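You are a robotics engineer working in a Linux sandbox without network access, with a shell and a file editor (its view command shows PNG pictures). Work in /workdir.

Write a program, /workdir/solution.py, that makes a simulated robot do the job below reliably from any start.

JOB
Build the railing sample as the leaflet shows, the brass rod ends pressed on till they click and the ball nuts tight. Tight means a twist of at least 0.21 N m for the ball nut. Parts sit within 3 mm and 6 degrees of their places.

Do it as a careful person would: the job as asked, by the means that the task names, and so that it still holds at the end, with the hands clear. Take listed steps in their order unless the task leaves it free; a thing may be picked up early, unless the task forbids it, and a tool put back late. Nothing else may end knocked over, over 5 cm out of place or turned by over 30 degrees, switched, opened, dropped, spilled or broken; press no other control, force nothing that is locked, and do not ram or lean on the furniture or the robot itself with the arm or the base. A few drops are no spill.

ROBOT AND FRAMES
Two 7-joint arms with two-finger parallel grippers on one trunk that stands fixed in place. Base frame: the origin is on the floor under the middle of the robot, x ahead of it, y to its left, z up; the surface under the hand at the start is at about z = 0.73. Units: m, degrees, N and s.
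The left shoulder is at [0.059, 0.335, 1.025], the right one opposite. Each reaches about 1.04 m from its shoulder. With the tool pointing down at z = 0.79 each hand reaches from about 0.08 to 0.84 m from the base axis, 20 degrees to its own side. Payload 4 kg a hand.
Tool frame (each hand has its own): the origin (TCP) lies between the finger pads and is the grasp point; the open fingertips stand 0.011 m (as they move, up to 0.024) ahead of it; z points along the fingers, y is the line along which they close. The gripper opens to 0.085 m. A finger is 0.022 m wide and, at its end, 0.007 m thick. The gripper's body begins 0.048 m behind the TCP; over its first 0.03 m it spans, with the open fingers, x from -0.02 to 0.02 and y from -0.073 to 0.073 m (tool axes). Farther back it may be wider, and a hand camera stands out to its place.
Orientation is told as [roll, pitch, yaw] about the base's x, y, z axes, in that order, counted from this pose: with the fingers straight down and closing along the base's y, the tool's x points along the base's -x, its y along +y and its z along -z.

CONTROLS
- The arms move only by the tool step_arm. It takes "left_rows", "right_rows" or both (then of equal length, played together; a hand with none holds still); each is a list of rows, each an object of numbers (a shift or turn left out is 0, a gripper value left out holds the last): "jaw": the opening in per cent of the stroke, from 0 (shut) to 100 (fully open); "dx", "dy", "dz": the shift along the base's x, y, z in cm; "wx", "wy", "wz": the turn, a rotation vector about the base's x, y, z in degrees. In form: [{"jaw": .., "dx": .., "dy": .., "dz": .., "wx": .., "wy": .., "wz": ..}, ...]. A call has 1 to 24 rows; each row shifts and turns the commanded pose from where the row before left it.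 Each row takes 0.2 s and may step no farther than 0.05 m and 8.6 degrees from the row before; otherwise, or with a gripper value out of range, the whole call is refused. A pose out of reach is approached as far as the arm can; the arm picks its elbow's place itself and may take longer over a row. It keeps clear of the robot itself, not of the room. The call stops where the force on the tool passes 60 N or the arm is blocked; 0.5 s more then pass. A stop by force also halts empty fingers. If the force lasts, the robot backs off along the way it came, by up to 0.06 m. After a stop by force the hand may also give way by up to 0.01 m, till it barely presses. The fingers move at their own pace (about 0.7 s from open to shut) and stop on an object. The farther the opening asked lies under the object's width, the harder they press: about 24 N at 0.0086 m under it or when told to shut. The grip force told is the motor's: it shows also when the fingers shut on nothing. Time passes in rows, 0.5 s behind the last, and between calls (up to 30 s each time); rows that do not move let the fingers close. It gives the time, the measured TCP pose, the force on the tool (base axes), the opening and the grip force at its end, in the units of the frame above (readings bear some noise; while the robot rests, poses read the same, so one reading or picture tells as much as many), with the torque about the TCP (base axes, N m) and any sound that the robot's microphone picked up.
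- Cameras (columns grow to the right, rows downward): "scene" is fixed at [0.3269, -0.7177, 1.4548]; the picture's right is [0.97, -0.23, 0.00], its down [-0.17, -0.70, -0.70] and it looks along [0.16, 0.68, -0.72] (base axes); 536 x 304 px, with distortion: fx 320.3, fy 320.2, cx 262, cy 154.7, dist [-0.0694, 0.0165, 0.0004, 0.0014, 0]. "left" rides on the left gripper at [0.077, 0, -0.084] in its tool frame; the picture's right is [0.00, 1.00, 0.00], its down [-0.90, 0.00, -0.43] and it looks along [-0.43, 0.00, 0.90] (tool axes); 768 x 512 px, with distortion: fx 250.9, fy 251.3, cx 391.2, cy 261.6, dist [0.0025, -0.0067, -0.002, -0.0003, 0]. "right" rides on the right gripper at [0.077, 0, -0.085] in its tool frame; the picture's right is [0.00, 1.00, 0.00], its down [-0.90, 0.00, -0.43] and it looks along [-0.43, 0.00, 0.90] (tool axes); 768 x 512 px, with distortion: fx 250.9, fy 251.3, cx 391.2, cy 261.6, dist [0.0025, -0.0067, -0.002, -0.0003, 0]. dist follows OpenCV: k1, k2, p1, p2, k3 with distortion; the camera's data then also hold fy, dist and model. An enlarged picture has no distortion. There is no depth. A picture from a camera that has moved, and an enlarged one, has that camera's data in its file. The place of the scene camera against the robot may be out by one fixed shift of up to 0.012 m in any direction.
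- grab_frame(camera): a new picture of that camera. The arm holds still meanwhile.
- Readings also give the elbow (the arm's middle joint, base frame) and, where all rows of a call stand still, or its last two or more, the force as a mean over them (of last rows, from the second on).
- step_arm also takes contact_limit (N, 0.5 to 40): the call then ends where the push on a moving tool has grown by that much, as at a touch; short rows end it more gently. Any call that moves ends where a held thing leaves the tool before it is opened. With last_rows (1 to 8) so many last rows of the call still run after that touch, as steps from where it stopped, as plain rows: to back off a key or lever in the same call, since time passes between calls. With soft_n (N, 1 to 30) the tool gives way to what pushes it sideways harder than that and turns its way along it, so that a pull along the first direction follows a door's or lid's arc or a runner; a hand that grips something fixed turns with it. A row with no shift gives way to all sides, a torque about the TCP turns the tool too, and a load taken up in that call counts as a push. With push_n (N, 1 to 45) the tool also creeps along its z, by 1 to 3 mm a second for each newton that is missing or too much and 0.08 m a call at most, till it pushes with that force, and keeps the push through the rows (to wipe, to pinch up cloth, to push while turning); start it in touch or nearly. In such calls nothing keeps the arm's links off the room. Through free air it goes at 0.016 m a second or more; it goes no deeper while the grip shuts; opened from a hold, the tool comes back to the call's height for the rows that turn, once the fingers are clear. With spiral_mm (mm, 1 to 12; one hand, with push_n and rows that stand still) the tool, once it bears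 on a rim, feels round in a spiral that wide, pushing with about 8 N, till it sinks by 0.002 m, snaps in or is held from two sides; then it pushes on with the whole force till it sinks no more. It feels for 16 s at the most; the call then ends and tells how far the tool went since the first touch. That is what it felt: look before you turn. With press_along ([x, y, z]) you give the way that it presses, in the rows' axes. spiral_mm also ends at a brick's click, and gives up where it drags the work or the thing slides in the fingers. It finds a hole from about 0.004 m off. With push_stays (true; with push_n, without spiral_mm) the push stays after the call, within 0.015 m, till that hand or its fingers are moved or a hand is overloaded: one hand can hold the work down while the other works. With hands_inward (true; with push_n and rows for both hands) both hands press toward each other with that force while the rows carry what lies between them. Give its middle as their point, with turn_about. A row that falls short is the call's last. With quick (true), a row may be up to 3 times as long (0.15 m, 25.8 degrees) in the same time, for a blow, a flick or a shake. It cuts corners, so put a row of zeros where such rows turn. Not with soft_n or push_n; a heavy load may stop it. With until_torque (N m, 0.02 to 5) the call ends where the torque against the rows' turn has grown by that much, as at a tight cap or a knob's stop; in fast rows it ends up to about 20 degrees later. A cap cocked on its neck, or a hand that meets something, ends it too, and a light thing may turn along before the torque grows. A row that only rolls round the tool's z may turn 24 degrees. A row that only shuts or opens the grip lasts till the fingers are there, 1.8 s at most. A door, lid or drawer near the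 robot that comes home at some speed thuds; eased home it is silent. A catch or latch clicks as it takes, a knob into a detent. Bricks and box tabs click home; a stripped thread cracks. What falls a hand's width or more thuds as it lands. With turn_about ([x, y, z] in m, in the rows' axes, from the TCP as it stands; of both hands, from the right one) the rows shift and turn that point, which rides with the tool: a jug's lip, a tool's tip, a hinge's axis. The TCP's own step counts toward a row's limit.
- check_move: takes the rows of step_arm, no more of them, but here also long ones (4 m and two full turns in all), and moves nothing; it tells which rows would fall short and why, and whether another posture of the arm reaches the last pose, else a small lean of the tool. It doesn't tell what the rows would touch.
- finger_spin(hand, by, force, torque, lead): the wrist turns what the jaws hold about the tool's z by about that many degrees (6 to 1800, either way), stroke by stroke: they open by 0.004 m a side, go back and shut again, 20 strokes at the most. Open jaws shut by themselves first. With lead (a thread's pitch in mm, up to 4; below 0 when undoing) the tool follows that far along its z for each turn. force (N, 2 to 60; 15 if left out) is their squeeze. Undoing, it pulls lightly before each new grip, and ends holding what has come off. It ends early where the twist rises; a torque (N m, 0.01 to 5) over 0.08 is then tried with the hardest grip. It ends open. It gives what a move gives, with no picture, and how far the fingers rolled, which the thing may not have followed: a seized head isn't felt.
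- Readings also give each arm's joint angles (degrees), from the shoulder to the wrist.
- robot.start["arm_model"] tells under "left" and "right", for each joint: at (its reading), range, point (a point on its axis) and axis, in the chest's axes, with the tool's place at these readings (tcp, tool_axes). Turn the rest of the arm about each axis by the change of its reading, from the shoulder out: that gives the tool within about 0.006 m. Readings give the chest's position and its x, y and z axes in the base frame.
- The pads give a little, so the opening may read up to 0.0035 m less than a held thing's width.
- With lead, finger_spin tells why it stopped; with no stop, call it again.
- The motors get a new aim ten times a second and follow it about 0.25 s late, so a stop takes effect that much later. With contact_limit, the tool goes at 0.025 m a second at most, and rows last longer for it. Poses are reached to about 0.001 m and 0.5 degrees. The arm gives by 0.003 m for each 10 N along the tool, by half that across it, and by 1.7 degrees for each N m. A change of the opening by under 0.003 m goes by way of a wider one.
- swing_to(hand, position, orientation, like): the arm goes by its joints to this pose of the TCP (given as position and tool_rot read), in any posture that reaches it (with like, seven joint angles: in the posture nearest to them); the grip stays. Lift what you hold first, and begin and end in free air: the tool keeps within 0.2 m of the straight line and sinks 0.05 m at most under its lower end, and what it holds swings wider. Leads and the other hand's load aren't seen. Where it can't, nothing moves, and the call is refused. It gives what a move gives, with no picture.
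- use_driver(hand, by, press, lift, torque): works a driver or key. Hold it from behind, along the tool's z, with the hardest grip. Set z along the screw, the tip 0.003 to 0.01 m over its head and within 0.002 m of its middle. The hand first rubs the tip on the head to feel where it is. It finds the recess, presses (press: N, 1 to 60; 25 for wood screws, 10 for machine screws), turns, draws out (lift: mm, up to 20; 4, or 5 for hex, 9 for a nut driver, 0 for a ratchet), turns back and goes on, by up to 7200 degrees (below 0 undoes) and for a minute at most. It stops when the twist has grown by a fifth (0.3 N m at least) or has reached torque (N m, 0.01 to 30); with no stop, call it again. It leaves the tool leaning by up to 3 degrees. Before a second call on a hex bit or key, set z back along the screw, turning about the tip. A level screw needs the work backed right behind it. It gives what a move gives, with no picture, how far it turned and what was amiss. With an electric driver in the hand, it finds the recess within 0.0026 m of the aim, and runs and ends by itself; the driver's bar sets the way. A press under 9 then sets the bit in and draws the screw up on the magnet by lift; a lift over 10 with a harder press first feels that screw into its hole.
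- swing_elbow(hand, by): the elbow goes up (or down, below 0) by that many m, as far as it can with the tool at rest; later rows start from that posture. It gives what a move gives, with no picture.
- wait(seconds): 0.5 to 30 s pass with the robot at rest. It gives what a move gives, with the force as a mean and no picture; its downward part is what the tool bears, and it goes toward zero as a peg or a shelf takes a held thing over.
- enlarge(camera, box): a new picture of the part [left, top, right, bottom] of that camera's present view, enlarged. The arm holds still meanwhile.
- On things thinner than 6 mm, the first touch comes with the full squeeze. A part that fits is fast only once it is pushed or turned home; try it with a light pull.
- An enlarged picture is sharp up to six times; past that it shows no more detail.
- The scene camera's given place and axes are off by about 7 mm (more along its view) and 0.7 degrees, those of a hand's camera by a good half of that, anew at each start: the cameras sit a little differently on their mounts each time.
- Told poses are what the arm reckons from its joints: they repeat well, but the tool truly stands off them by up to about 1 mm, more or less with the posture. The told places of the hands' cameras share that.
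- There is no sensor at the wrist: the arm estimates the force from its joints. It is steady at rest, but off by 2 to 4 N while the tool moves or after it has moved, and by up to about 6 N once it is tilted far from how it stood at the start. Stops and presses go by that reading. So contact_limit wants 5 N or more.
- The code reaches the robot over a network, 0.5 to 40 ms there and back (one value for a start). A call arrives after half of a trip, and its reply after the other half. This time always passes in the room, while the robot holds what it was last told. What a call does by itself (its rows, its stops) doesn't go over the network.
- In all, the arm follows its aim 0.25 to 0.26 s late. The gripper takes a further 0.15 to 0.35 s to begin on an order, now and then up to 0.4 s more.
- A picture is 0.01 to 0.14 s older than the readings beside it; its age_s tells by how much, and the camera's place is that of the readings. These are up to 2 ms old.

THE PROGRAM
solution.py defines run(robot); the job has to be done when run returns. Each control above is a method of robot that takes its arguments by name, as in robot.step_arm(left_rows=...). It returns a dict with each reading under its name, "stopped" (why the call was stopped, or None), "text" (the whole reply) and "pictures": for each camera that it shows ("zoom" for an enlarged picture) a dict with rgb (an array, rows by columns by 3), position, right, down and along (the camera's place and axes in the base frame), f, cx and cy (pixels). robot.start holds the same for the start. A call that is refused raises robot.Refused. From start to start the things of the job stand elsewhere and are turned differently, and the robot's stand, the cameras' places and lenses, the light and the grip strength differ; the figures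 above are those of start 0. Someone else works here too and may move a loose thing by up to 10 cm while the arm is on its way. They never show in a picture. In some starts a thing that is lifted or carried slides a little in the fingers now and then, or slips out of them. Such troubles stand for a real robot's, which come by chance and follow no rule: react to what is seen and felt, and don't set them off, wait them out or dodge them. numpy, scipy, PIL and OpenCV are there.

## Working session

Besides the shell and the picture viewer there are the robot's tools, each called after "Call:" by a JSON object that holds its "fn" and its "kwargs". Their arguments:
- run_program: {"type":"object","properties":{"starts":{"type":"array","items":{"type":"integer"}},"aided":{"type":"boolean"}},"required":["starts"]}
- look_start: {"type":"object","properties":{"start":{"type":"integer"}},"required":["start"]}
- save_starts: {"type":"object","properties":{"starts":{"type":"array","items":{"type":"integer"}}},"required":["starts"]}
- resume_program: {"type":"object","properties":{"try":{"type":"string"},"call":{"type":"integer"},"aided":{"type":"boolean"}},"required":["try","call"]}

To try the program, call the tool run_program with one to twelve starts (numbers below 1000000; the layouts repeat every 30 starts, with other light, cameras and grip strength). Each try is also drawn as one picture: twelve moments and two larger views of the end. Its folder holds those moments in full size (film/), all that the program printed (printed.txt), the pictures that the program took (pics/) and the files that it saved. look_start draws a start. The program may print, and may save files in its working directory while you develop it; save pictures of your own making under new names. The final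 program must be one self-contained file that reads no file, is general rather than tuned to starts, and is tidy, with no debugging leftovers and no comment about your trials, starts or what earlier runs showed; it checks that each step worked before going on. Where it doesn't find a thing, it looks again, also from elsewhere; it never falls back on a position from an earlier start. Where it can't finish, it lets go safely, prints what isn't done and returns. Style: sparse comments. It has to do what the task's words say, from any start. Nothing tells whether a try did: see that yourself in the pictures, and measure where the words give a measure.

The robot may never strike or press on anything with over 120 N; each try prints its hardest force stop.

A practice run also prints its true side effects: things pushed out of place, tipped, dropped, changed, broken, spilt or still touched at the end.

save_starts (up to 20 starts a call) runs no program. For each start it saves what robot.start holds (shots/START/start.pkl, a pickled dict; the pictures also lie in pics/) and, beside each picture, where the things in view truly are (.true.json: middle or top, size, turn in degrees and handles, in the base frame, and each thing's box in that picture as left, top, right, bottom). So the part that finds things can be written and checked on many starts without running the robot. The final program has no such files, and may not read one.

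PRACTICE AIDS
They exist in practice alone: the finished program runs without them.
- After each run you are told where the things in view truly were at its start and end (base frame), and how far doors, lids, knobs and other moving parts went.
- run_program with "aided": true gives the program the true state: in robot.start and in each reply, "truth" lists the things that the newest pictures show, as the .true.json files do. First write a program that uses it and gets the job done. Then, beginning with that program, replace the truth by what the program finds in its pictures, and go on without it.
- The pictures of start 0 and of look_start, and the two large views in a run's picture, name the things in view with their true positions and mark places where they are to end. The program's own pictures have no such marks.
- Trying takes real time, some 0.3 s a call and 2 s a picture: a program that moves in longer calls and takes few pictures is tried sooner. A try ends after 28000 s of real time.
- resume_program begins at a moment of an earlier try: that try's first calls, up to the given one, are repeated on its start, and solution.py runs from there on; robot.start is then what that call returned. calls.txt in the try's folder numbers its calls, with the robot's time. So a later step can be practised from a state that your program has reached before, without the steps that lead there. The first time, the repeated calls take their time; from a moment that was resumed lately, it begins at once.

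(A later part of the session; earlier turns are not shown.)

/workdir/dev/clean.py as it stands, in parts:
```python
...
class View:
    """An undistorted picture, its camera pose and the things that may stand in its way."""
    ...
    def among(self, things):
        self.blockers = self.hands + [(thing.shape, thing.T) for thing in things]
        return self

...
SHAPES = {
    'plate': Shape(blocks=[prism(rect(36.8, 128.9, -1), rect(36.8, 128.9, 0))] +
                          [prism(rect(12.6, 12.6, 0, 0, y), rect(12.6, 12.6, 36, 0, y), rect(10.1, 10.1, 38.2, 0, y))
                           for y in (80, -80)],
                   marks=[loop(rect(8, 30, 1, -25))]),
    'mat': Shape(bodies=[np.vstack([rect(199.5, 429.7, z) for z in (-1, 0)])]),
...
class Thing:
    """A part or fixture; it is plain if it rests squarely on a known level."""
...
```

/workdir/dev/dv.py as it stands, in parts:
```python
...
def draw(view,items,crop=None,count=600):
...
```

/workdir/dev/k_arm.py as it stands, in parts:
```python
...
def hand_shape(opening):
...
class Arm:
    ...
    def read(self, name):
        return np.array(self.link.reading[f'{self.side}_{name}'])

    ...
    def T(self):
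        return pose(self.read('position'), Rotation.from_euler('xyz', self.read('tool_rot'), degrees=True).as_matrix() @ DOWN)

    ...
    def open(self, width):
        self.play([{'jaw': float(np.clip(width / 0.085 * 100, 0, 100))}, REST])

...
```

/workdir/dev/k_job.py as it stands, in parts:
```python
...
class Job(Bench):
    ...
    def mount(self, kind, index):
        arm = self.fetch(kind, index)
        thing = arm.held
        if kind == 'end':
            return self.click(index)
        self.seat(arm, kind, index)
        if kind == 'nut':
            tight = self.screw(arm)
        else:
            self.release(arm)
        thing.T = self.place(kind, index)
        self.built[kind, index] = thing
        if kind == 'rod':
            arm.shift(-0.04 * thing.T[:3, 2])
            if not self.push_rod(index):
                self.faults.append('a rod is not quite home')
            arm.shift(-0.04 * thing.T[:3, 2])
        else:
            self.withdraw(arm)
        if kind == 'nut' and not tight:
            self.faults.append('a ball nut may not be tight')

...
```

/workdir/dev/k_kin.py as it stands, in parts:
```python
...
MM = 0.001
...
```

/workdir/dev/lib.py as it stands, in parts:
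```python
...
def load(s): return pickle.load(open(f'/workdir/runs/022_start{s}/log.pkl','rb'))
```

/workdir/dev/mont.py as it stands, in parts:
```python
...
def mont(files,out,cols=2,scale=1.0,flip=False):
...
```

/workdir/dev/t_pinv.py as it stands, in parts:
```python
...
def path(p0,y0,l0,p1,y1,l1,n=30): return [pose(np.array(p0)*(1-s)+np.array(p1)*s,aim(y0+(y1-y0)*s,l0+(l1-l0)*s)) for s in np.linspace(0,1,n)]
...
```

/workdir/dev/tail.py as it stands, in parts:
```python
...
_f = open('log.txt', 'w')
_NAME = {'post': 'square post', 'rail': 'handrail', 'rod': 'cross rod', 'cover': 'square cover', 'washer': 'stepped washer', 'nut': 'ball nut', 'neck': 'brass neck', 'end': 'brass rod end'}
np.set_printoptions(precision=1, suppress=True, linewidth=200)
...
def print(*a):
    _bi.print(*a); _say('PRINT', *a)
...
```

```bash
cd /workdir; grep -v '  plan\|  weigh' runs/023_start3/log.txt | cut -c1-170 | grep -v 'shown\|INSTALL' | head -150
```

```text
    29 c20 p9   tune left [ 2.4 -3.2  4. ] [478.3  60.1 754.1] True
    68 c42 p18   tune right [-4.   2.  -6.2] [478.3  60.1 753.6] True
    68 c42 p18   found end0.77 neck0.74 neck0.73 end0.68 post0.66 rail0.64 nut0.64 end0.61 rod0.60 rod0.60 rod0.60 nut0.59 cover0.57 cover0.57 washer0.53 washer0.53 post0
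   102 c44 p19   gauge right 18 moved [0.7 0.1] yaw -0.01 sup 0.76
   117 c53 p22   advance True gap 0.4 off [-0.2 -0.   0.4] F [ 1.7 -1.2 -0.5] 
   123 c57 p23   regrip post 22 shift [-0.6  0.2 -0. ] turn [-0.  0.  0.] sup 0.52>0.65 err [ 0.2  0.2 -0.5] tilt 0/0
   129 c61 p23   advance True gap 0.6 off [-0.2 -0.1  0.6] F [ 1.2 -1.2  2.8] 
   135 c65 p24   gauge right 23 moved [-0.6  0.1] yaw -0.02 sup 0.78 top [-0.2 -0.2]
   147 c71 p27   study post [24, 25, 26] 0.66 False err [ 0.8 -0.3 -0.2] tilt 91/91
   157 c77 p30   study post [27, 28, 29] 0.65 False err [ 0.8 -0.4 -0. ] tilt 91/91
   169 c84 p31   advance True gap -0.2 off [ 0.3 -0.  -0.2] F [ 0.1 -0.9  1. ] 
   179 c88 p32   regrip post 31 shift [0.2 0.3 0.1] turn [-0.1 -0.2  0. ] sup 0.54>0.56 err [-0.3 -0.3  0.2] tilt 0/0
   184 c93 p32   advance True gap 0.2 off [0.1 0.2 0.2] F [ 0.9 -0.1 -0.3] stop
   198 c102 p34   advance True gap -0.9 off [ 0.1  0.4 -0.9] F [ 1.5 -0.7  1.5] 
   204 c106 p35   regrip post 34 shift [ 0.1 -0.1 -0. ] turn [ 0.  -0.2 -0. ] sup 0.51>0.52 err [ 0.2  0.1 -0.2] tilt 0/0
   210 c110 p35   advance True gap 0.3 off [-0.5 -0.   0.3] F [ 1.  -0.6 -0.2] stop
   216 c114 p36   gauge right 35 moved [-0.1  0.2] yaw 0.03 sup 0.80 top [ 0.4 -0.1] top [-0.4  0.3]
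   224 c117 p37   gauge left 36 moved [-0.1 -0.5] yaw 0.09 sup 0.80 top [0.5 0.1] top [-0.6 -0.4]
   237 c126 p39   advance True gap -0.2 off [-0.3  0.4 -0.2] F [0.4 1.  1.2] 
   248 c131 p40   regrip cover 39 shift [-0.2 -0.2 -0. ] turn [-0.  0.  0.] sup 0.61>0.65 err [-0.2 -0.2  0. ] tilt 0/0
   255 c135 p40   advance True gap -0.2 off [ 0.1 -0.1 -0.2] F [-1.   0.9  1.6] 
   264 c137 p40   advance True gap 0.6 off [ 0.4 -0.2  0.6] F [-2.   2.2  2.8] stop
   270 c141 p41   gauge left 40 moved [-0.2 -0.1] yaw 0.09 sup 0.84 top [ 0.1 -0.2] top [-0.1  0.1]
   281 c149 p43   advance True gap -0.3 off [-0.5 -0.7 -0.3] F [-0.5  1.4  2.2] 
   293 c154 p44   regrip cover 43 shift [ 0.1 -0.1  0. ] turn [-0.  0. -0.] sup 0.68>0.67 err [-0.2 -0.4  0.4] tilt 0/0
   300 c158 p44   advance True gap -0.8 off [ 0.5  1.1 -0.8] F [1.1 1.9 0.7] 
   309 c160 p44   advance True gap 0.1 off [0.4 0.4 0.1] F [-0.7 -0.5  2.1] stop
   315 c164 p45   gauge left 44 moved [0.4 0.6] yaw 0.06 sup 0.83 top [ 0.2 -0.7] top [ 0.2 -0.2]
   333 c174 p47   advance True gap -0.1 off [-0.2  0.3 -0.1] F [1.2 1.3 2.6] 
   338 c178 p48   regrip rod 47 shift [ 0.3  0.  -0.2] turn [-0.  -0.1 -0.1] sup 0.61>0.64 err [ 0.1  0.7 -0. ] tilt 89/90
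   351 c183 p48   advance True gap -0.0 off [-0.7 -0.   0.4] F [ 0.1  2.4 -0.6] 
   360 c189 p48   advance True gap -0.5 off [-0.2 -0.5 -0.2] F [0.4 2.8 1.4] stop
   365 c192 p49   gauge left 48 moved [-0.1 -0.2] yaw 0.07 sup 0.84 top [-0.  -0.3] top [0.1 0. ]
   376 c199 p51   advance True gap -0.3 off [-0.2 -0.2 -0.3] F [-1.2  1.8  0.6] 
   380 c203 p52   regrip rod 51 shift [-0.1 -0.  -0.2] turn [-0.  -0.1 -0.1] sup 0.60>0.61 err [-0.1  0.3  0.3] tilt 89/90
   394 c208 p52   advance True gap -0.4 off [-0.3 -0.4  0.3] F [-0.7  1.1 -0.6] 
   402 c215 p52   advance True gap -0.6 off [ 0.4 -0.6 -0.5] F [-0.1  5.9  2.6] 
   407 c218 p53   gauge left 52 moved [-0.   0.1] yaw 0.04 sup 0.75 top [-0.1 -0.3] top [-0. -0.]
   418 c225 p55   advance True gap -0.2 off [-0.1  0.4 -0.2] F [ 1.2 -0.6  2.7] 
   422 c229 p56   regrip rod 55 shift [ 0.6  0.1 -0.2] turn [-0.  -0.2 -0.1] sup 0.48>0.63 err [0.1 0.7 0.5] tilt 90/90
   436 c234 p56   advance True gap -2.5 off [-0.1 -2.5 -0.4] F [0.4 5.5 1.8] 
   443 c239 p56   advance True gap -1.5 off [-0.2 -1.5  0.3] F [-0.4  5.1  3.6] 
   447 c242 p57   gauge left 56 moved [0.9 0. ] yaw -0.10 sup 0.77 top [-1.2  0. ] top [-0.6 -0.3]
   456 c245 p58   gauge right 57 moved [-0.8  0.2] yaw 0.03 sup 0.80 top [ 0.6 -0.1] top [-0.2  0.3]
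   466 c252 p60   advance True gap -0.0 off [ 1.  -0.3 -0. ] F [ 0.7 -0.2 -0.5] 
   485 c261 p60   advance True gap -0.8 off [ 0.3 -0.8 -0. ] F [-0.8  5.1  2.7] 
   485 c262 p61   regrip end 60 shift [ 2.4 -0.1 -4.5] turn [ 0.  11.3 -0. ] sup 0.54>0.77 err [-0.2 -2.5  4.3] tilt 101/90
   499 c268 p61   reply ['the right tool went since the first touch: [-0.0011, 0.0073, -0.0058]', 'stopped in row 2 (right hand): it sank and bears again, or is held from
   500 c269 p61   squeeze 1 gap 240.1 4.7 -3.0
   501 c270 p61   squeeze 1 gap 239.3 5.4 -5.2
   502 c271 p61   squeeze 1 gap 239.2 6.1 -6.6
   503 c272 p61   squeeze 1 gap 239.1 7.6 -7.9
   505 c273 p61   squeeze 1 gap 238.9 9.4 -9.0
   506 c274 p61   squeeze 1 gap 238.9 10.9 -10.1
   507 c275 p61   squeeze 1 gap 238.3 13.1 -9.6
   508 c276 p61   squeeze 1 gap 238.0 15.0 -11.2
   509 c277 p61   squeeze 1 gap 237.6 16.9 -13.0
   510 c278 p61   squeeze 1 gap 237.4 18.0 -15.3
   511 c279 p61   squeeze 1 gap 237.3 18.6 -16.8
   512 c280 p61   squeeze -11 gap 240.6 1.8 -0.1
   516 c284 p61   advance True gap -1.1 off [ 0.7 -1.1 -0.2] F [-0.9  6.4  1.2] 
   516 c285 p62   regrip end 61 shift [-0.5 -0.1 -0. ] turn [ 0.  0. -0.] sup 0.48>0.59 err [-0.4 -0.8  5.3] tilt 90/87
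   539 c291 p62   reply ['the right tool went since the first touch: [0.0022, 0.0015, 0.0024]']
   540 c292 p62   squeeze 1 gap 248.4 8.6 -8.5
   542 c293 p62   squeeze 1 gap 248.3 10.2 -10.1
   543 c294 p62   squeeze 1 gap 248.2 11.8 -12.2
   544 c295 p62   squeeze 1 gap 248.1 13.1 -12.2
   545 c296 p62   squeeze 1 gap 248.1 15.3 -14.2
   546 c297 p62   squeeze 1 gap 247.7 16.7 -15.4
   547 c298 p62   squeeze 1 gap 247.4 18.3 -16.0
   548 c299 p62   squeeze 1 gap 247.0 19.9 -18.1
   549 c300 p62   squeeze 1 gap 246.9 19.9 -18.9
   550 c301 p62   squeeze 1 gap 245.7 21.5 -19.7
   552 c302 p62   squeeze 1 gap 244.9 22.8 -19.5
   553 c303 p62   squeeze -11 gap 245.8 5.8 -5.3
   557 c307 p62   advance True gap -1.2 off [ 0.2 -1.2  0.1] F [-1.8  6.6  2.7] 
   557 c308 p63   regrip end 62 shift [ 0.9  0.1 -0.6] turn [ -0.  -24.5   0. ] sup 0.47>0.66 err [0.1 0.6 7.2] tilt 66/102
   571 c314 p63   reply ['the right tool went since the first touch: [-0.003, 0.0006, 0.0035]', 'stopped in row 2 (right hand): it sank and bears again, or is held from t
   572 c315 p63   squeeze 1 gap 244.8 4.3 -3.4
   574 c316 p63   squeeze 1 gap 244.7 6.2 -5.7
   575 c317 p63   squeeze 1 gap 244.6 7.8 -8.2
   576 c318 p63   squeeze 1 gap 244.5 7.6 -9.8
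   577 c319 p63   squeeze 1 gap 244.4 9.4 -11.5
   578 c320 p63   squeeze 1 gap 244.3 10.6 -12.5
   579 c321 p63   squeeze 1 gap 244.2 12.5 -13.8
   580 c322 p63   squeeze 1 gap 244.3 14.2 -15.6
   581 c323 p63   squeeze 1 gap 244.1 16.3 -18.2
   582 c324 p63   squeeze 1 gap 243.9 18.5 -18.8
   584 c325 p63   squeeze 1 gap 243.8 19.5 -21.6
   585 c326 p63   squeeze -11 gap 244.7 3.8 -4.1
   589 c330 p63   advance True gap -0.8 off [-0.2 -0.8 -0.5] F [-0.6  5.8  2.4] 
   589 c331 p64   regrip end 63 shift [ 0.1 -0.1  0. ] turn [ 0. -0. -0.] sup 0.47>0.49 err [-0.7 -2.8  7.1] tilt 89/126
   602 c337 p64   reply ['the right tool went since the first touch: [-0.0014, 0.0015, -0.0001]', 'stopped in row 2 (right hand): it sank and bears again, or is held from
   603 c338 p64   squeeze 1 gap 245.4 2.9 -3.1
   604 c339 p64   squeeze 1 gap 245.3 4.7 -4.0
   605 c340 p64   squeeze 1 gap 245.3 6.4 -5.9
   606 c341 p64   squeeze 1 gap 245.2 6.4 -7.7
   607 c342 p64   squeeze 1 gap 244.9 8.0 -9.7
   608 c343 p64   squeeze 1 gap 244.7 9.4 -12.1
   610 c344 p64   squeeze 1 gap 244.8 10.7 -12.0
   611 c345 p64   squeeze 1 gap 244.6 12.2 -15.7
   612 c346 p64   squeeze 1 gap 244.5 14.3 -17.6
   613 c347 p64   squeeze 1 gap 244.3 16.3 -19.4
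   614 c348 p64   squeeze 1 gap 244.3 16.4 -19.3
   615 c349 p64   squeeze -11 gap 245.5 0.8 -1.9
   621 c355 p64   advance True gap -0.6 off [ 0.1 -0.6 -0.1] F [-2.   6.7  2.4] 
   621 c355 p64 PRINT end 1: the end would not click
   635 c361 p65   regrip end 64 shift [0.1 0.  0. ] turn [-0. -0.  0.] sup 0.46>0.47 err [-0.1  7.1  3. ] tilt 0/37
   641 c367 p65   advance False gap 5.8 off [ 0.7 -0.4  5.8] F [ 0.1 -0.1  2. ] stop
   648 c371 p66   gauge right 65 moved [-0.2  0.3] yaw -0.68 sup 0.81 top [ 0.  -0.6] top [ 0.5 -0.3]
   660 c380 p68   advance True gap -0.3 off [-0.1 -0.6 -0.3] F [ 3.1 -0.5 -1. ] 
   676 c388 p68   advance True gap -1.0 off [ 0.6 -1.  -0.1] F [-1.   5.9  2.4] 
   676 c389 p69   regrip end 68 shift [ 3.5 -0.1 -5.3] turn [-0.  13.1  0. ] sup 0.57>0.79 err [ 0.  -2.3  5.5] tilt 103/90
   687 c394 p69   reply ['the right tool went since the first touch: [0.0006, 0.0068, -0.0053]', 'stopped in row 2 (right hand): it sank and bears again, or is held from 
   688 c395 p69   squeeze 1 gap 241.0 4.2 -2.8
   690 c396 p69   squeeze 1 gap 239.7 4.1 -4.5
   691 c397 p69   squeeze 1 gap 239.1 5.1 -6.5
   692 c398 p69   squeeze 1 gap 238.8 5.6 -8.5
   693 c399 p69   squeeze 1 gap 238.7 8.1 -9.8
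   694 c400 p69   squeeze 1 gap 238.5 9.3 -11.4
   695 c401 p69   squeeze 1 gap 238.4 11.1 -12.7
   696 c402 p69   squeeze 1 gap 238.1 12.0 -14.1
   697 c403 p69   squeeze 1 gap 237.7 14.0 -14.8
   698 c404 p69   squeeze 1 gap 237.1 14.2 -14.9
   700 c405 p69   squeeze 1 gap 236.9 16.2 -16.4
   700 c406 p69   squeeze -11 gap 241.7 3.5 -0.1
   707 c412 p69   advance True gap -0.8 off [ 0.2 -0.8  0.8] F [-1.7  5.8  2.5] 
   707 c413 p70   regrip end 69 shift [-1.2 -0.3 -0. ] turn [ 0.  0. -0.] sup 0.36>0.56 err [-0.4 -1.6  5.2] tilt 89/83
   730 c419 p70   reply ['the right tool went since the first touch: [-0.0005, 0.0025, 0.0016]']
   731 c420 p70   squeeze 1 gap 248.1 10.2 -6.7
   732 c421 p70   squeeze 1 gap 247.9 11.7 -9.7
   733 c422 p70   squeeze 1 gap 247.8 13.6 -10.4
   734 c423 p70   squeeze 1 gap 247.8 15.2 -13.9
   735 c424 p70   squeeze 1 gap 247.6 17.0 -14.0
   736 c425 p70   squeeze 1 gap 247.6 18.2 -15.6
   737 c426 p70   squeeze 1 gap 247.4 19.7 -16.4
   738 c427 p70   squeeze 1 gap 247.2 21.1 -18.0
   740 c428 p70   squeeze 1 gap 247.0 21.2 -19.8
   741 c429 p70   squeeze 1 gap 245.4 23.4 -20.4
   742 c430 p70   squeeze 1 gap 243.1 24.4 -19.4
   743 c431 p70   squeeze -11 gap 240.5 2.9 -1.7
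   747 c435 p70   advance True gap -0.8 off [ 0.2 -0.8 -0.2] F [-1.6  6.9  1.4] 
   747 c436 p71   regrip end 70 shift [-0.6  0.1 -0. ] turn [-0.  0.  0.] sup 0.36>0.54 err [-0.7 -0.4  7.3] tilt 90/107
   764 c442 p71   reply ['the right tool went since the first touch: [-0.0043, 0.005, 0.0067]', 'stopped in row 2 (right hand): it sank and bears again, or is held from t
   766 c443 p71   squeeze 1 gap 238.8 2.8 -3.0
   767 c444 p71   squeeze 1 gap 238.7 4.6 -4.2
   768 c445 p71   squeeze 1 gap 238.5 6.2 -6.6
   769 c446 p71   squeeze 1 gap 238.4 6.1 -7.0
   770 c447 p71   squeeze 1 gap 238.1 8.1 -9.7
   771 c448 p71   squeeze 1 gap 237.7 9.3 -11.0
```

```bash
cd /workdir; grep -v '  plan\|  weigh\|squeeze' runs/023_start9/log.txt | cut -c1-170 | grep -v 'shown\|INSTALL' | head -150; echo ======; grep -v '  plan\|  weigh\|squeeze\|gauge' runs/023_start0/log.txt | cut -c1-170 | grep -v 'shown\|INSTALL' | head -70
```

```text
    29 c20 p9   tune left [  2.4   2.9 -11.3] [528.6 -90.3 754.1] True
    70 c42 p18   tune right [ 5.4 -1.7 -6.4] [528.2 -90.9 754.4] True
    70 c42 p18   found rail0.81 neck0.80 end0.71 neck0.65 post0.63 cover0.60 rod0.60 rod0.60 rod0.60 washer0.59 end0.58 washer0.51 nut0.49 nut0.48 post0.46 end0.55~ cover
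   104 c44 p19   gauge right 18 moved [-0.1  0.4] yaw -0.03 sup 0.70
   118 c51 p21   advance True gap 0.1 off [-0.  -0.1  0.1] F [-1.3  0.4  1.4] 
   125 c55 p22   regrip post 21 shift [ 0.1 -0.  -0. ] turn [ 0.   0.4 -0. ] sup 0.41>0.40 err [ 0.4 -0.1  0.3] tilt 0/1
   131 c59 p22   advance True gap 0.1 off [0.  0.6 0.1] F [-0.4  0.   2.3] 
   136 c63 p23   gauge right 22 moved [-0.3 -0.2] yaw -0.03 sup 0.69 top [ 0.5 -0.1]
   154 c73 p26   advance True gap 0.3 off [ 0.4 -0.   0.3] F [0.  0.2 1.8] 
   159 c77 p27   regrip post 26 shift [-0.2 -0.3 -0. ] turn [ 0.  -0.1 -0. ] sup 0.42>0.50 err [-0.6 -0.7 -0.1] tilt 0/0
   165 c81 p27   advance True gap -0.4 off [ 0.1  0.  -0.4] F [ 0.1 -0.2  1.9] 
   170 c85 p28   gauge right 27 moved [0.3 0.1] yaw -0.06 sup 0.75 top [-0.4 -0.1] top [ 0.4 -0.2]
   188 c93 p30   advance True gap -0.2 off [ 0.3 -0.4 -0.2] F [-0.7  0.2  2. ] 
   203 c99 p31   regrip cover 30 shift [-0.3 -0.1 -0. ] turn [ 0.  -0.1 -0. ] sup 0.40>0.46 err [-0.3 -0.8  0.7] tilt 0/1
   210 c103 p31   advance True gap -0.7 off [-0.5 -0.  -0.7] F [-0.5  0.   0.6] 
   218 c105 p31   advance True gap 0.2 off [-0.3  0.5  0.2] F [-2.3 -2.5  5.1] 
   224 c109 p32   gauge right 31 moved [-0.2 -0.2] yaw -0.03 sup 0.75 top [-0.3 -0.3] top [-0.1  0.2]
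   245 c117 p35   study cover [32, 33, 34] 0.74 False err [0.2 0.2 0.2] tilt 16/16
   264 c124 p38   study cover [35, 36, 37] 0.70 False err [0.1 0.2 0.2] tilt 16/16
   275 c131 p39   advance True gap -1.6 off [-0.6  0.2 -1.6] F [0.7 0.2 0.8] 
   283 c135 p40   regrip cover 39 shift [0.7 0.2 0. ] turn [ 0.  0. -0.] sup 0.45>0.61 err [-0.1 -0.4  0.2] tilt 0/0
   288 c140 p40   advance True gap 0.1 off [ 1.  -0.   0.1] F [1.6 0.3 1.7] stop
   294 c144 p41   gauge left 40 moved [0.6 0.6] yaw -0.08 sup 0.79 top [-0.  -0.2] top [0.4 0.3]
   307 c153 p43   advance True gap -0.3 off [ 0.2  0.9 -0.3] F [0.6 0.4 2.6] 
   313 c157 p44   regrip cover 43 shift [4.3 0.1 3.4] turn [-0.  13.8  0. ] sup 0.50>0.67 err [-0.1 -0.5 -5.2] tilt 14/0
   321 c162 p44   advance True gap -1.1 off [-0.4  0.2 -1.1] F [1.1 0.6 3.6] 
   323 c164 p44   advance False gap 147.6 off [ -0.2  -0.1 147.6] F [0.5 3.4 4.1] stop
   328 c165 p44   reply ['the left tool went since the first touch: [-0.0012, 0.0014, -0.0111]', 'stopped in row 2 (left hand): it sank and bears again, or is held from t
   329 c166 p44   advance False gap 136.3 off [ -0.6   0.5 136.3] F [-0.9  1.3  3.5] stop
   332 c168 p45   regrip cover 44 shift [-0.4 -0.  -0. ] turn [-0.   0.2  0. ] sup 0.66>0.79 err [ 1.2 -0.2 -5.3] tilt 1/13
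   338 c172 p45   advance True gap -1.1 off [ 0.3 -0.7 -1.1] F [1.  2.6 4.1] 
   341 c174 p45   advance False gap 148.0 off [  1.2  -0.3 148. ] F [0.8 2.2 3.3] stop
   346 c175 p45   reply ['the left tool went since the first touch: [-0.0013, 0.0006, -0.0115]', 'stopped in row 2 (left hand): it sank and bears again, or is held from t
   347 c176 p45   advance False gap 136.0 off [ -0.3  -0.5 136. ] F [1.7 2.2 4.9] stop
   349 c178 p46   regrip cover 45 shift [-0.4 -0.  -0. ] turn [-0.   0.1  0. ] sup 0.72>0.82 err [ 1.4  0.2 -4.1] tilt 1/12
   356 c182 p46   advance True gap 0.3 off [ 0.5 -0.1  0.3] F [0.2 0.9 4.6] 
   358 c184 p46   advance False gap 147.8 off [  1.2   0.2 147.8] F [-0.5  2.6  4.2] stop
   361 c185 p46   reply ['the left tool went since the first touch: [-0.0005, -0.0002, -0.0106]', 'stopped in row 2 (left hand): it sank and bears again, or is held from 
   362 c186 p46   advance False gap 136.3 off [  1.    0.5 136.3] F [-1.1  3.4  4.5] stop
   365 c188 p47   regrip cover 46 shift [-0.5  0.1  1.2] turn [-0.   1.5  0. ] sup 0.66>0.86 err [ 2.   0.  -4.9] tilt 1/11
   372 c193 p47   advance True gap -0.9 off [-0.3  0.3 -0.9] F [1.3 2.9 2.9] 
   375 c195 p47   advance False gap 139.4 off [  1.5  -0.1 139.4] F [0.8 1.8 2.6] stop
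   392 c196 p47   reply ['the left tool went since the first touch: [-0.0007, 0.0007, -0.0044]']
   393 c197 p47   advance False gap 134.5 off [  1.4   0.7 134.5] F [1.3 1.8 4.2] stop
   396 c199 p48   regrip cover 47 shift [-0.9  0.1 -0.3] turn [-0.  -0.5  0. ] sup 0.56>0.96 err [ 3.2 -0.4 -4.3] tilt 1/12
   402 c203 p48   advance True gap -0.5 off [-0.2 -0.2 -0.5] F [1.5 0.5 2.7] 
   406 c205 p48   advance False gap 136.2 off [  0.4  -0.4 136.2] F [0.3 3.2 2.1] stop
   423 c206 p48   reply ['the left tool went since the first touch: [0.0, 0.0023, -0.0038]']
   424 c207 p48   advance False gap 131.9 off [ -0.6   2.  131.9] F [1.1 0.5 4.2] stop
   426 c208 p48 PRINT cover 2: the cover would not go home
   428 c209 p48 PRINT cover 2: the cover cannot be placed in this grip
   430 c210 p48 PRINT cover 2: the cover cannot be placed in this grip
   431 c211 p48 PRINT cover 2: the cover cannot be placed in this grip
   433 c212 p48 PRINT cover 2: the cover cannot be placed in this grip
   434 c213 p48 PRINT cover 2: the cover cannot be placed in this grip
   436 c214 p48 PRINT cover 2: the cover cannot be placed in this grip
   437 c215 p48 PRINT cover 2: the cover cannot be placed in this grip
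   437 c215 p48 PRINT cover 2 could not be fitted
   444 c217 p48 PRINT not done: cover 2, rod 1, rod 2, rod 3, end 1, end 2, end 3, neck 1, neck 2, rail 1, washer 1, washer 2, nut 1, nut 2
   444 c217 p48 END cpu 58
======
    30 c20 p9   tune left [ 0.9 -1.7 -3.7] [427.4  10.9 753.7] True
    62 c40 p18   tune right [ 0.7 -0.7 -3.9] [426.6   9.6 753.5] True
    62 c40 p18   found neck0.74 rail0.66 end0.64 cover0.63 rod0.62 rod0.62 rod0.62 cover0.62 nut0.62 nut0.61 neck0.59 end0.55 post0.53 washer0.53 washer0.51 end0.48 post0
   107 c51 p21   advance True gap -0.0 off [-0.4  0.4 -0. ] F [ 0.4  0.4 -0.1] 
   114 c55 p22   regrip post 21 shift [-0.7 -0.1 -0. ] turn [ 0.  -0.1 -0. ] sup 0.24>0.37 err [-0.1  0.3  0.1] tilt 0/0
   121 c59 p22   advance True gap 0.1 off [0.5 0.8 0.1] F [ 3.5 -0.7 -1.8] stop
   140 c70 p26   study post [23, 24, 25] 0.62 True err [-1.2 -0.  -0.1] tilt 0/0
   153 c77 p28   advance True gap 0.0 off [0.2 0.1 0. ] F [0.7 0.3 1.5] 
   160 c81 p29   regrip post 28 shift [ 1.4 -0.1  0.1] turn [-0.   0.2  0. ] sup 0.34>0.51 err [0.4 0.2 0.3] tilt 0/0
   165 c85 p29   advance True gap 0.6 off [1.1 0.2 0.6] F [ 2.1 -1.5  2.1] 
   192 c99 p32   advance True gap -0.1 off [ 0.5  0.3 -0.1] F [ 2.  -1.2  0.4] 
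   199 c103 p33   regrip cover 32 shift [ 1.2 -0.   0.1] turn [0.  0.1 0. ] sup 0.23>0.49 err [-2.3 -0.4  0.4] tilt 0/0
   206 c107 p33   advance True gap 0.8 off [-0.1  0.1  0.8] F [ 1.8 -1.6  1.3] 
   215 c109 p33   advance True gap 0.8 off [ 0.3 -0.1  0.8] F [-0.2 -1.8  6. ] 
   246 c126 p37   advance True gap -0.3 off [-0.5  0.3 -0.3] F [0.2 1.6 0.2] 
   260 c131 p38   regrip cover 37 shift [0.1 0.1 0. ] turn [ 0. -0. -0.] sup 0.63>0.65 err [ 0.4  0.2 -0.6] tilt 1/1
   266 c135 p38   advance True gap -0.6 off [ 0.5 -0.2 -0.6] F [-2.   1.8  0.1] 
   275 c137 p38   advance True gap 0.3 off [0.6 0.1 0.3] F [-3.1  1.9  4.2] 
   300 c151 p41   advance True gap -0.0 off [-0.   0.5 -0. ] F [-1.   0.6  0.6] 
   304 c155 p42   regrip rod 41 shift [ 0.2 -0.3 -0.2] turn [ 0.  -0.2 -0. ] sup 0.41>0.47 err [-0.9  1.1 -0.2] tilt 90/90
   317 c160 p42   advance True gap 0.1 off [0.2 0.1 0.2] F [-0.5  1.9 -2.7] 
   326 c167 p42   advance True gap -0.6 off [ 0.5 -0.6  0.6] F [ 0.   6.3 -0.3] 
   343 c178 p45   advance True gap -0.1 off [ 0.4  0.4 -0.1] F [-0.5  0.1  0.8] 
   347 c182 p46   regrip rod 45 shift [-2.9 -0.1  4.2] turn [-0.  -1.2 -0. ] sup 0.33>0.63 err [-0.1 -4.  -2.6] tilt 88/90
   363 c189 p46   advance False gap 5.1 off [ 0.4  5.1 -1.5] F [ 0.1  0.3 -4.3] stop
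   367 c191 p47   regrip rod 46 shift [ 0.3 -0.5 -0.3] turn [ 0.  -0.2  0.1] sup 0.44>0.59 err [-1.2 -3.2 -1.3] tilt 90/92
   382 c197 p47   advance False gap 4.0 off [-0.   4.  -1.6] F [ 1.6  0.7 -5.2] stop
   386 c199 p48   regrip rod 47 shift [ 0.2  0.8 -0.4] turn [-0.1 -0.3 -0.2] sup 0.47>0.60 err [-0.3 -3.4 -1.5] tilt 90/92
   401 c205 p48   advance False gap 3.8 off [-0.1  3.8  0.1] F [-0.4  3.6 -0.3] stop
   405 c207 p49   regrip rod 48 shift [ 0.4 -0.  -0.5] turn [ 0.  -0.3  0. ] sup 0.24>0.26 err [ 0.1 -7.4 23.4] tilt 90/106
   413 c213 p49   advance False gap 148.2 off [  1.1 148.2   1. ] F [-1.2  3.2 -1.1] stop
   415 c215 p50   regrip rod 49 shift [ 0.   0.  -0.2] turn [-0.  -0.1 -0. ] sup 0.26>0.26 err [  0.9 -11.5  33.2] tilt 90/113
   421 c220 p50   advance False gap 153.4 off [  1.4 153.4   0.6] F [ 0.7  2.8 -1. ] stop
   423 c221 p50 PRINT rod 2: the rod would not go home
   427 c224 p51   regrip rod 50 shift [6.6 0.1 7.9] turn [-0.   5.5  0. ] sup 0.22>0.43 err [ 2.4 -2.6  4.5] tilt 95/100
   433 c229 p51   advance True gap -2.9 off [-0.  -0.4 -2.9] F [0.2 1.2 0.4] 
   447 c238 p54 PRINT rod 2: the rod does not lie as it seemed to
   467 c251 p57   advance True gap 0.0 off [ 0.2 -0.4  0. ] F [0.4 1.7 1.6] 
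   472 c255 p58   regrip rod 57 shift [ 0.2 -0.2  0.2] turn [0.  0.2 0. ] sup 0.48>0.53 err [-0.8  1.   0.2] tilt 90/90
   485 c260 p58   advance True gap -0.5 off [-0.  -0.5 -0.2] F [-1.1  2.7 -1.3] 
   492 c265 p58   advance True gap -0.8 off [ 0.2 -0.8 -0.2] F [-0.6  4.6 -0.8] stop
   508 c274 p62   study rod [59, 60, 61] 0.59 True err [2.1 1.2 2. ] tilt 90/91
   520 c280 p64 PRINT rod 3: the rod does not lie as it seemed to
   533 c288 p67   study rod [64, 65, 66] 0.61 True err [1.8 1.1 2. ] tilt 90/91
   550 c296 p70 PRINT rod 3: the rod does not lie as it seemed to
   563 c304 p73   study rod [70, 71, 72] 0.60 True err [2.3 1.2 2. ] tilt 90/91
   581 c312 p76 PRINT rod 3: the rod does not lie as it seemed to
   594 c320 p79   study rod [76, 77, 78] 0.59 True err [2.1 1.4 2. ] tilt 90/91
   611 c328 p82 PRINT rod 3: the rod does not lie as it seemed to
   624 c336 p85   study rod [82, 83, 84] 0.60 True err [2.1 1.3 2. ] tilt 90/91
   642 c344 p88 PRINT rod 3: the rod does not lie as it seemed to
   654 c352 p91   study rod [88, 89, 90] 0.59 True err [2.2 1.4 2. ] tilt 90/91
   672 c360 p94 PRINT rod 3: the rod does not lie as it seemed to
   684 c368 p97   study rod [94, 95, 96] 0.60 True err [2.1 0.5 2. ] tilt 90/91
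   702 c376 p100 PRINT rod 3: the rod does not lie as it seemed to
   718 c385 p103   study rod [100, 101, 102] 0.61 False err [ 2.   3.5 -6.3] tilt 90/91
   728 c391 p106   study rod [103, 104, 105] 0.55 True err [1.9 1.4 2. ] tilt 90/91
   747 c399 p107   advance True gap -0.8 off [ 0.3  0.2 -0.8] F [0.1 1.1 0.7] 
   752 c403 p108   regrip rod 107 shift [ 0.  -0.3  0. ] turn [ 0.   0.2 -0. ] sup 0.49>0.50 err [-0.2  4.8  2.2] tilt 90/91
   758 c408 p108   advance True gap 0.1 off [0.6 0.2 0.1] F [-1.9  0.6  1.1] stop
   771 c417 p111 PRINT rod 3: the rod does not lie as it seemed to
   771 c417 p111 PRINT rod 3 could not be fitted
   778 c420 p111 PRINT not done: rod 3, end 1, end 2, end 3, neck 1, neck 2, rail 1, washer 1, washer 2, nut 1, nut 2
   778 c420 p111 END cpu 107
```

```bash
cd /workdir; cat dev/lib.py; cat dev/mont.py; cat dev/dv.py | head -40; python - <<'E'
import pickle
d=pickle.load(open('runs/023_start1/log.pkl','rb'))
p=d['photos'][32]
print(p.keys()); print([t for t in p['truth'] if 'cover' in t['name']])
E
ls runs/023_start1/pics | head -5; ls runs/023_start1; cat runs/023_start1/printed.txt | tail -30
```

```text
import sys, pickle, time, json
sys.path.insert(0,'/workdir/dev')
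exec(open('/workdir/dev/dv.py').read())
for f in ('k_parts','k_find','k_arm'): exec(open(f'/workdir/dev/{f}.py').read())
def toview(e,mount=np.eye(4)):
    T=e['told']
    return View(dict(position=T[:3,3],right=T[:3,0],down=T[:3,1],along=T[:3,2],f=e['f'],cx=e['centre'][0],cy=e['centre'][1],rgb=e['rgb']),mount,[(hand_shape(85),e['T'])])
def load(s): return pickle.load(open(f'/workdir/runs/022_start{s}/log.pkl','rb'))
import sys,cv2,numpy as np,os
def mont(files,out,cols=2,scale=1.0,flip=False):
    ims=[]
    for f in files:
        im=cv2.imread(f) if isinstance(f,str) else f
        if flip: im=im[::-1,::-1].copy()
        im=cv2.resize(im,(int(768*scale),int(768*scale*im.shape[0]/im.shape[1])),interpolation=cv2.INTER_AREA)
        if isinstance(f,str): cv2.putText(im,os.path.basename(f)[:-4],(5,16),0,0.5,(0,255,255),1)
        ims.append(im)
    h=max(i.shape[0] for i in ims)
    ims=[np.pad(i,((0,h-i.shape[0]),(0,0),(0,0))) for i in ims]
    while len(ims)%cols: ims.append(np.zeros_like(ims[0]))
    cv2.imwrite(out,np.vstack([np.hstack(ims[i:i+cols]) for i in range(0,len(ims),cols)]))
if __name__=='__main__':
    mont(sys.argv[4:],'/workdir/pics/m.png',int(sys.argv[1]),float(sys.argv[2]),sys.argv[3]=='f')
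import sys, pickle, time
sys.path.insert(0,'/workdir/dev')
from mont import mont
for f in ('k_kin','k_vis'): exec(open(f'/workdir/dev/{f}.py').read())
np.set_printoptions(precision=3,suppress=True,linewidth=180)
def draw(view,items,crop=None,count=600):
    im=view.rgb[:,:,::-1].copy(); im=(255*(im/255.)**0.75).astype('u1')
    k=1
    if crop is not None:
        uv=view.project(crop); lo,hi=uv.min(0),uv.max(0); c=(lo+hi)/2; h=max((hi-lo)[0]/1.5,(hi-lo)[1])*0.6
        k=256/h; o=c-[1.5*h,h]
        im=cv2.warpAffine(im,np.array([[k,0,-o[0]*k],[0,k,-o[1]*k]]),(768,512),flags=cv2.INTER_CUBIC)
    else: o=np.zeros(2)
    for shape,T in items:
        p,n,_=view.outline(shape,T,count)
        for u in (view.project(apply(T,p))-o)*k: cv2.circle(im,tuple(np.round(u*16).astype(int).tolist()),12,(0,255,0),-1,cv2.LINE_AA,4)
    return im
def verts(S): return np.vstack([S.marks.reshape(-1,3)]+S.bodies)
def locate_on(S,points):
    """for every point: two vertex indices and a fraction (dev only)"""
    Vv=verts(S); nm=len(S.marks)
    pairs=[np.arange(2*nm).reshape(-1,2)]+S._hulls
    P=np.vstack(pairs); a,b=Vv[P[:,0]],Vv[P[:,1]]; d=b-a
    t=np.clip(np.einsum('nsk,sk->ns',points[:,None]-a,d)/np.maximum((d*d).sum(1),1e-14),0,1)
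    e=np.linalg.norm(a+t[...,None]*d-points[:,None],axis=2); k=e.argmin(1)
    return P[k],t[np.arange(len(k)),k]
def hulls(S,eye):
    off=2*len(S.marks); out=[]
    for body in S.bodies:
        ahead = unit(body.mean(axis=0) - eye)
        side = unit(np.cross(ahead, np.eye(3)[np.argmin(np.abs(ahead))]))
        rays = (body - eye) @ np.array([side, np.cross(ahead, side), ahead]).T
        h = cv2.convexHull((1000 * rays[:, :2] / rays[:, 2:]).astype(np.float32), returnPoints=False).ravel()+off
        out.append(np.c_[h,np.roll(h,-1)]); off+=len(body)
    S._hulls=out
def fitdims(views,make,dims,model,sigma,reaches,dsig=2.0,count=700):
    names=list(dims); d0=np.array([dims[n] for n in names],float); n=len(sigma)
    sig=np.r_[sigma,np.ones(len(d0))*dsig]; x=np.zeros(len(sig))
    for reach in reaches:
        d=d0+(x*sig)[n:]; S=make(**dict(zip(names,d))); V0=verts(S)
dict_keys(['side', 'T', 'op', 'mount', 'told', 'f', 'centre', 'truth', 'things', 'call'])
[{'name': 'square cover', 'centre': [0.614, 0.279, 0.749], 'size': [0.052, 0.052, 0.014], 'yaw': -64.0, 'tilt': 0, 'foot_top_z': [0.742, 0.756]}, {'name': 'square cover', 'centre': [0.529, 0.14, 0.987], 'size': [0.052, 0.052, 0.014], 'yaw': 0.0, 'tilt': 4, 'foot_top_z': [0.978, 0.996]}]
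000_left.json
000_left.png
000_right.json
000_right.png
000_scene.json
calls.txt
film
film.png
log.pkl
log.txt
pics
printed.txt
solution.py
cover 1: the cover slipped out
cover 1: the cover would not go home
cover 1: the cover does not lie as it seemed to
cover 1: the cover is not where it seemed to be
nut 1: the nut slipped out
nut 1: the nut slipped out
nut 2: the nut is not where it seemed to be
nut 2: the nut is not where it seemed to be
nut 2: the nut is not where it seemed to be
nut 2: the nut is not where it seemed to be
nut 2: the nut is not where it seemed to be
nut 2: the nut is not where it seemed to be
nut 2: the nut is not where it seemed to be
nut 2: the nut is not where it seemed to be
nut 2 could not be fitted
not done: nut 2
```

```bash
cd /workdir; cat > dev/rl.py <<'E'
# load logs of real runs
import sys, pickle, glob
sys.path.insert(0,'/workdir/dev')
exec(open('/workdir/dev/dv.py').read())
for f in ('k_parts','k_find','k_arm','k_bench','k_job'): exec(open(f'/workdir/dev/{f}.py').read())
NAME = {'post': 'square post', 'rail': 'handrail', 'rod': 'cross rod', 'cover': 'square cover', 'washer': 'stepped washer', 'nut': 'ball nut', 'neck': 'brass neck', 'end': 'brass rod end'}
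class Run:
    def __init__(s,name):
        s.name=name; s.d=pickle.load(open(f'/workdir/runs/{name}/log.pkl','rb')); s.files=sorted(glob.glob(f'/workdir/runs/{name}/pics/*_zoom.png'),key=lambda f:int(f.split('/')[-1].split('_')[0])); s.log=s.d['log']; s.mat=s.d['mat']; s.ph=s.d['photos']
    def view(s,n,skip=None):
        e=s.ph[n]; T=e['told']; rgb=cv2.imread(s.files[n])[:,:,::-1]
        v=View(dict(position=T[:3,3],right=T[:3,0],down=T[:3,1],along=T[:3,2],f=e['f'],cx=e['centre'][0],cy=e['centre'][1],rgb=rgb),e['mount'],[(hand_shape(round(e['op']/MM)),e['T'])])
        v.n=n; v.tool=e['T']; v.things=[Thing(k,T) for k,T in e['things']]
        v.among([t for t in v.things if skip is None or np.linalg.norm(t.middle-skip)>0.012])
        return v
    def truth(s,n,kind,c):
        same=[u for u in s.ph[n]['truth'] or [] if u['name']==NAME.get(kind)]
        return min(same,key=lambda u:np.linalg.norm(c-u['centre'])) if same else None
def label(im,t):
    cv2.putText(im,t,(5,26),0,0.9,(0,255,255),2); return im
E
cat > dev/t_rg.py <<'E'
exec(open('/workdir/dev/rl.py').read())
ims=[]
for name,ns in (('023_start1',(32,34,50,88)),('023_start9',(43,)),('023_start3',(60,)),('023_start0',(45,32))):
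    R=Run(name)
    for e in R.log:
        if e[0]=='regrip' and e[1][0] in ns:
            _,(n,),kind,grip,tool,r=e; v=R.view(n)
            ims+= [label(draw(v,[(SHAPES[kind],tool@grip)]),f'{name} {n} prior'),label(draw(v,[(SHAPES[kind],tool@r)]),'found')]
mont(ims,'/workdir/pics/m.png',4,0.62)
E
python dev/t_rg.py
```

```text
(no output)
```

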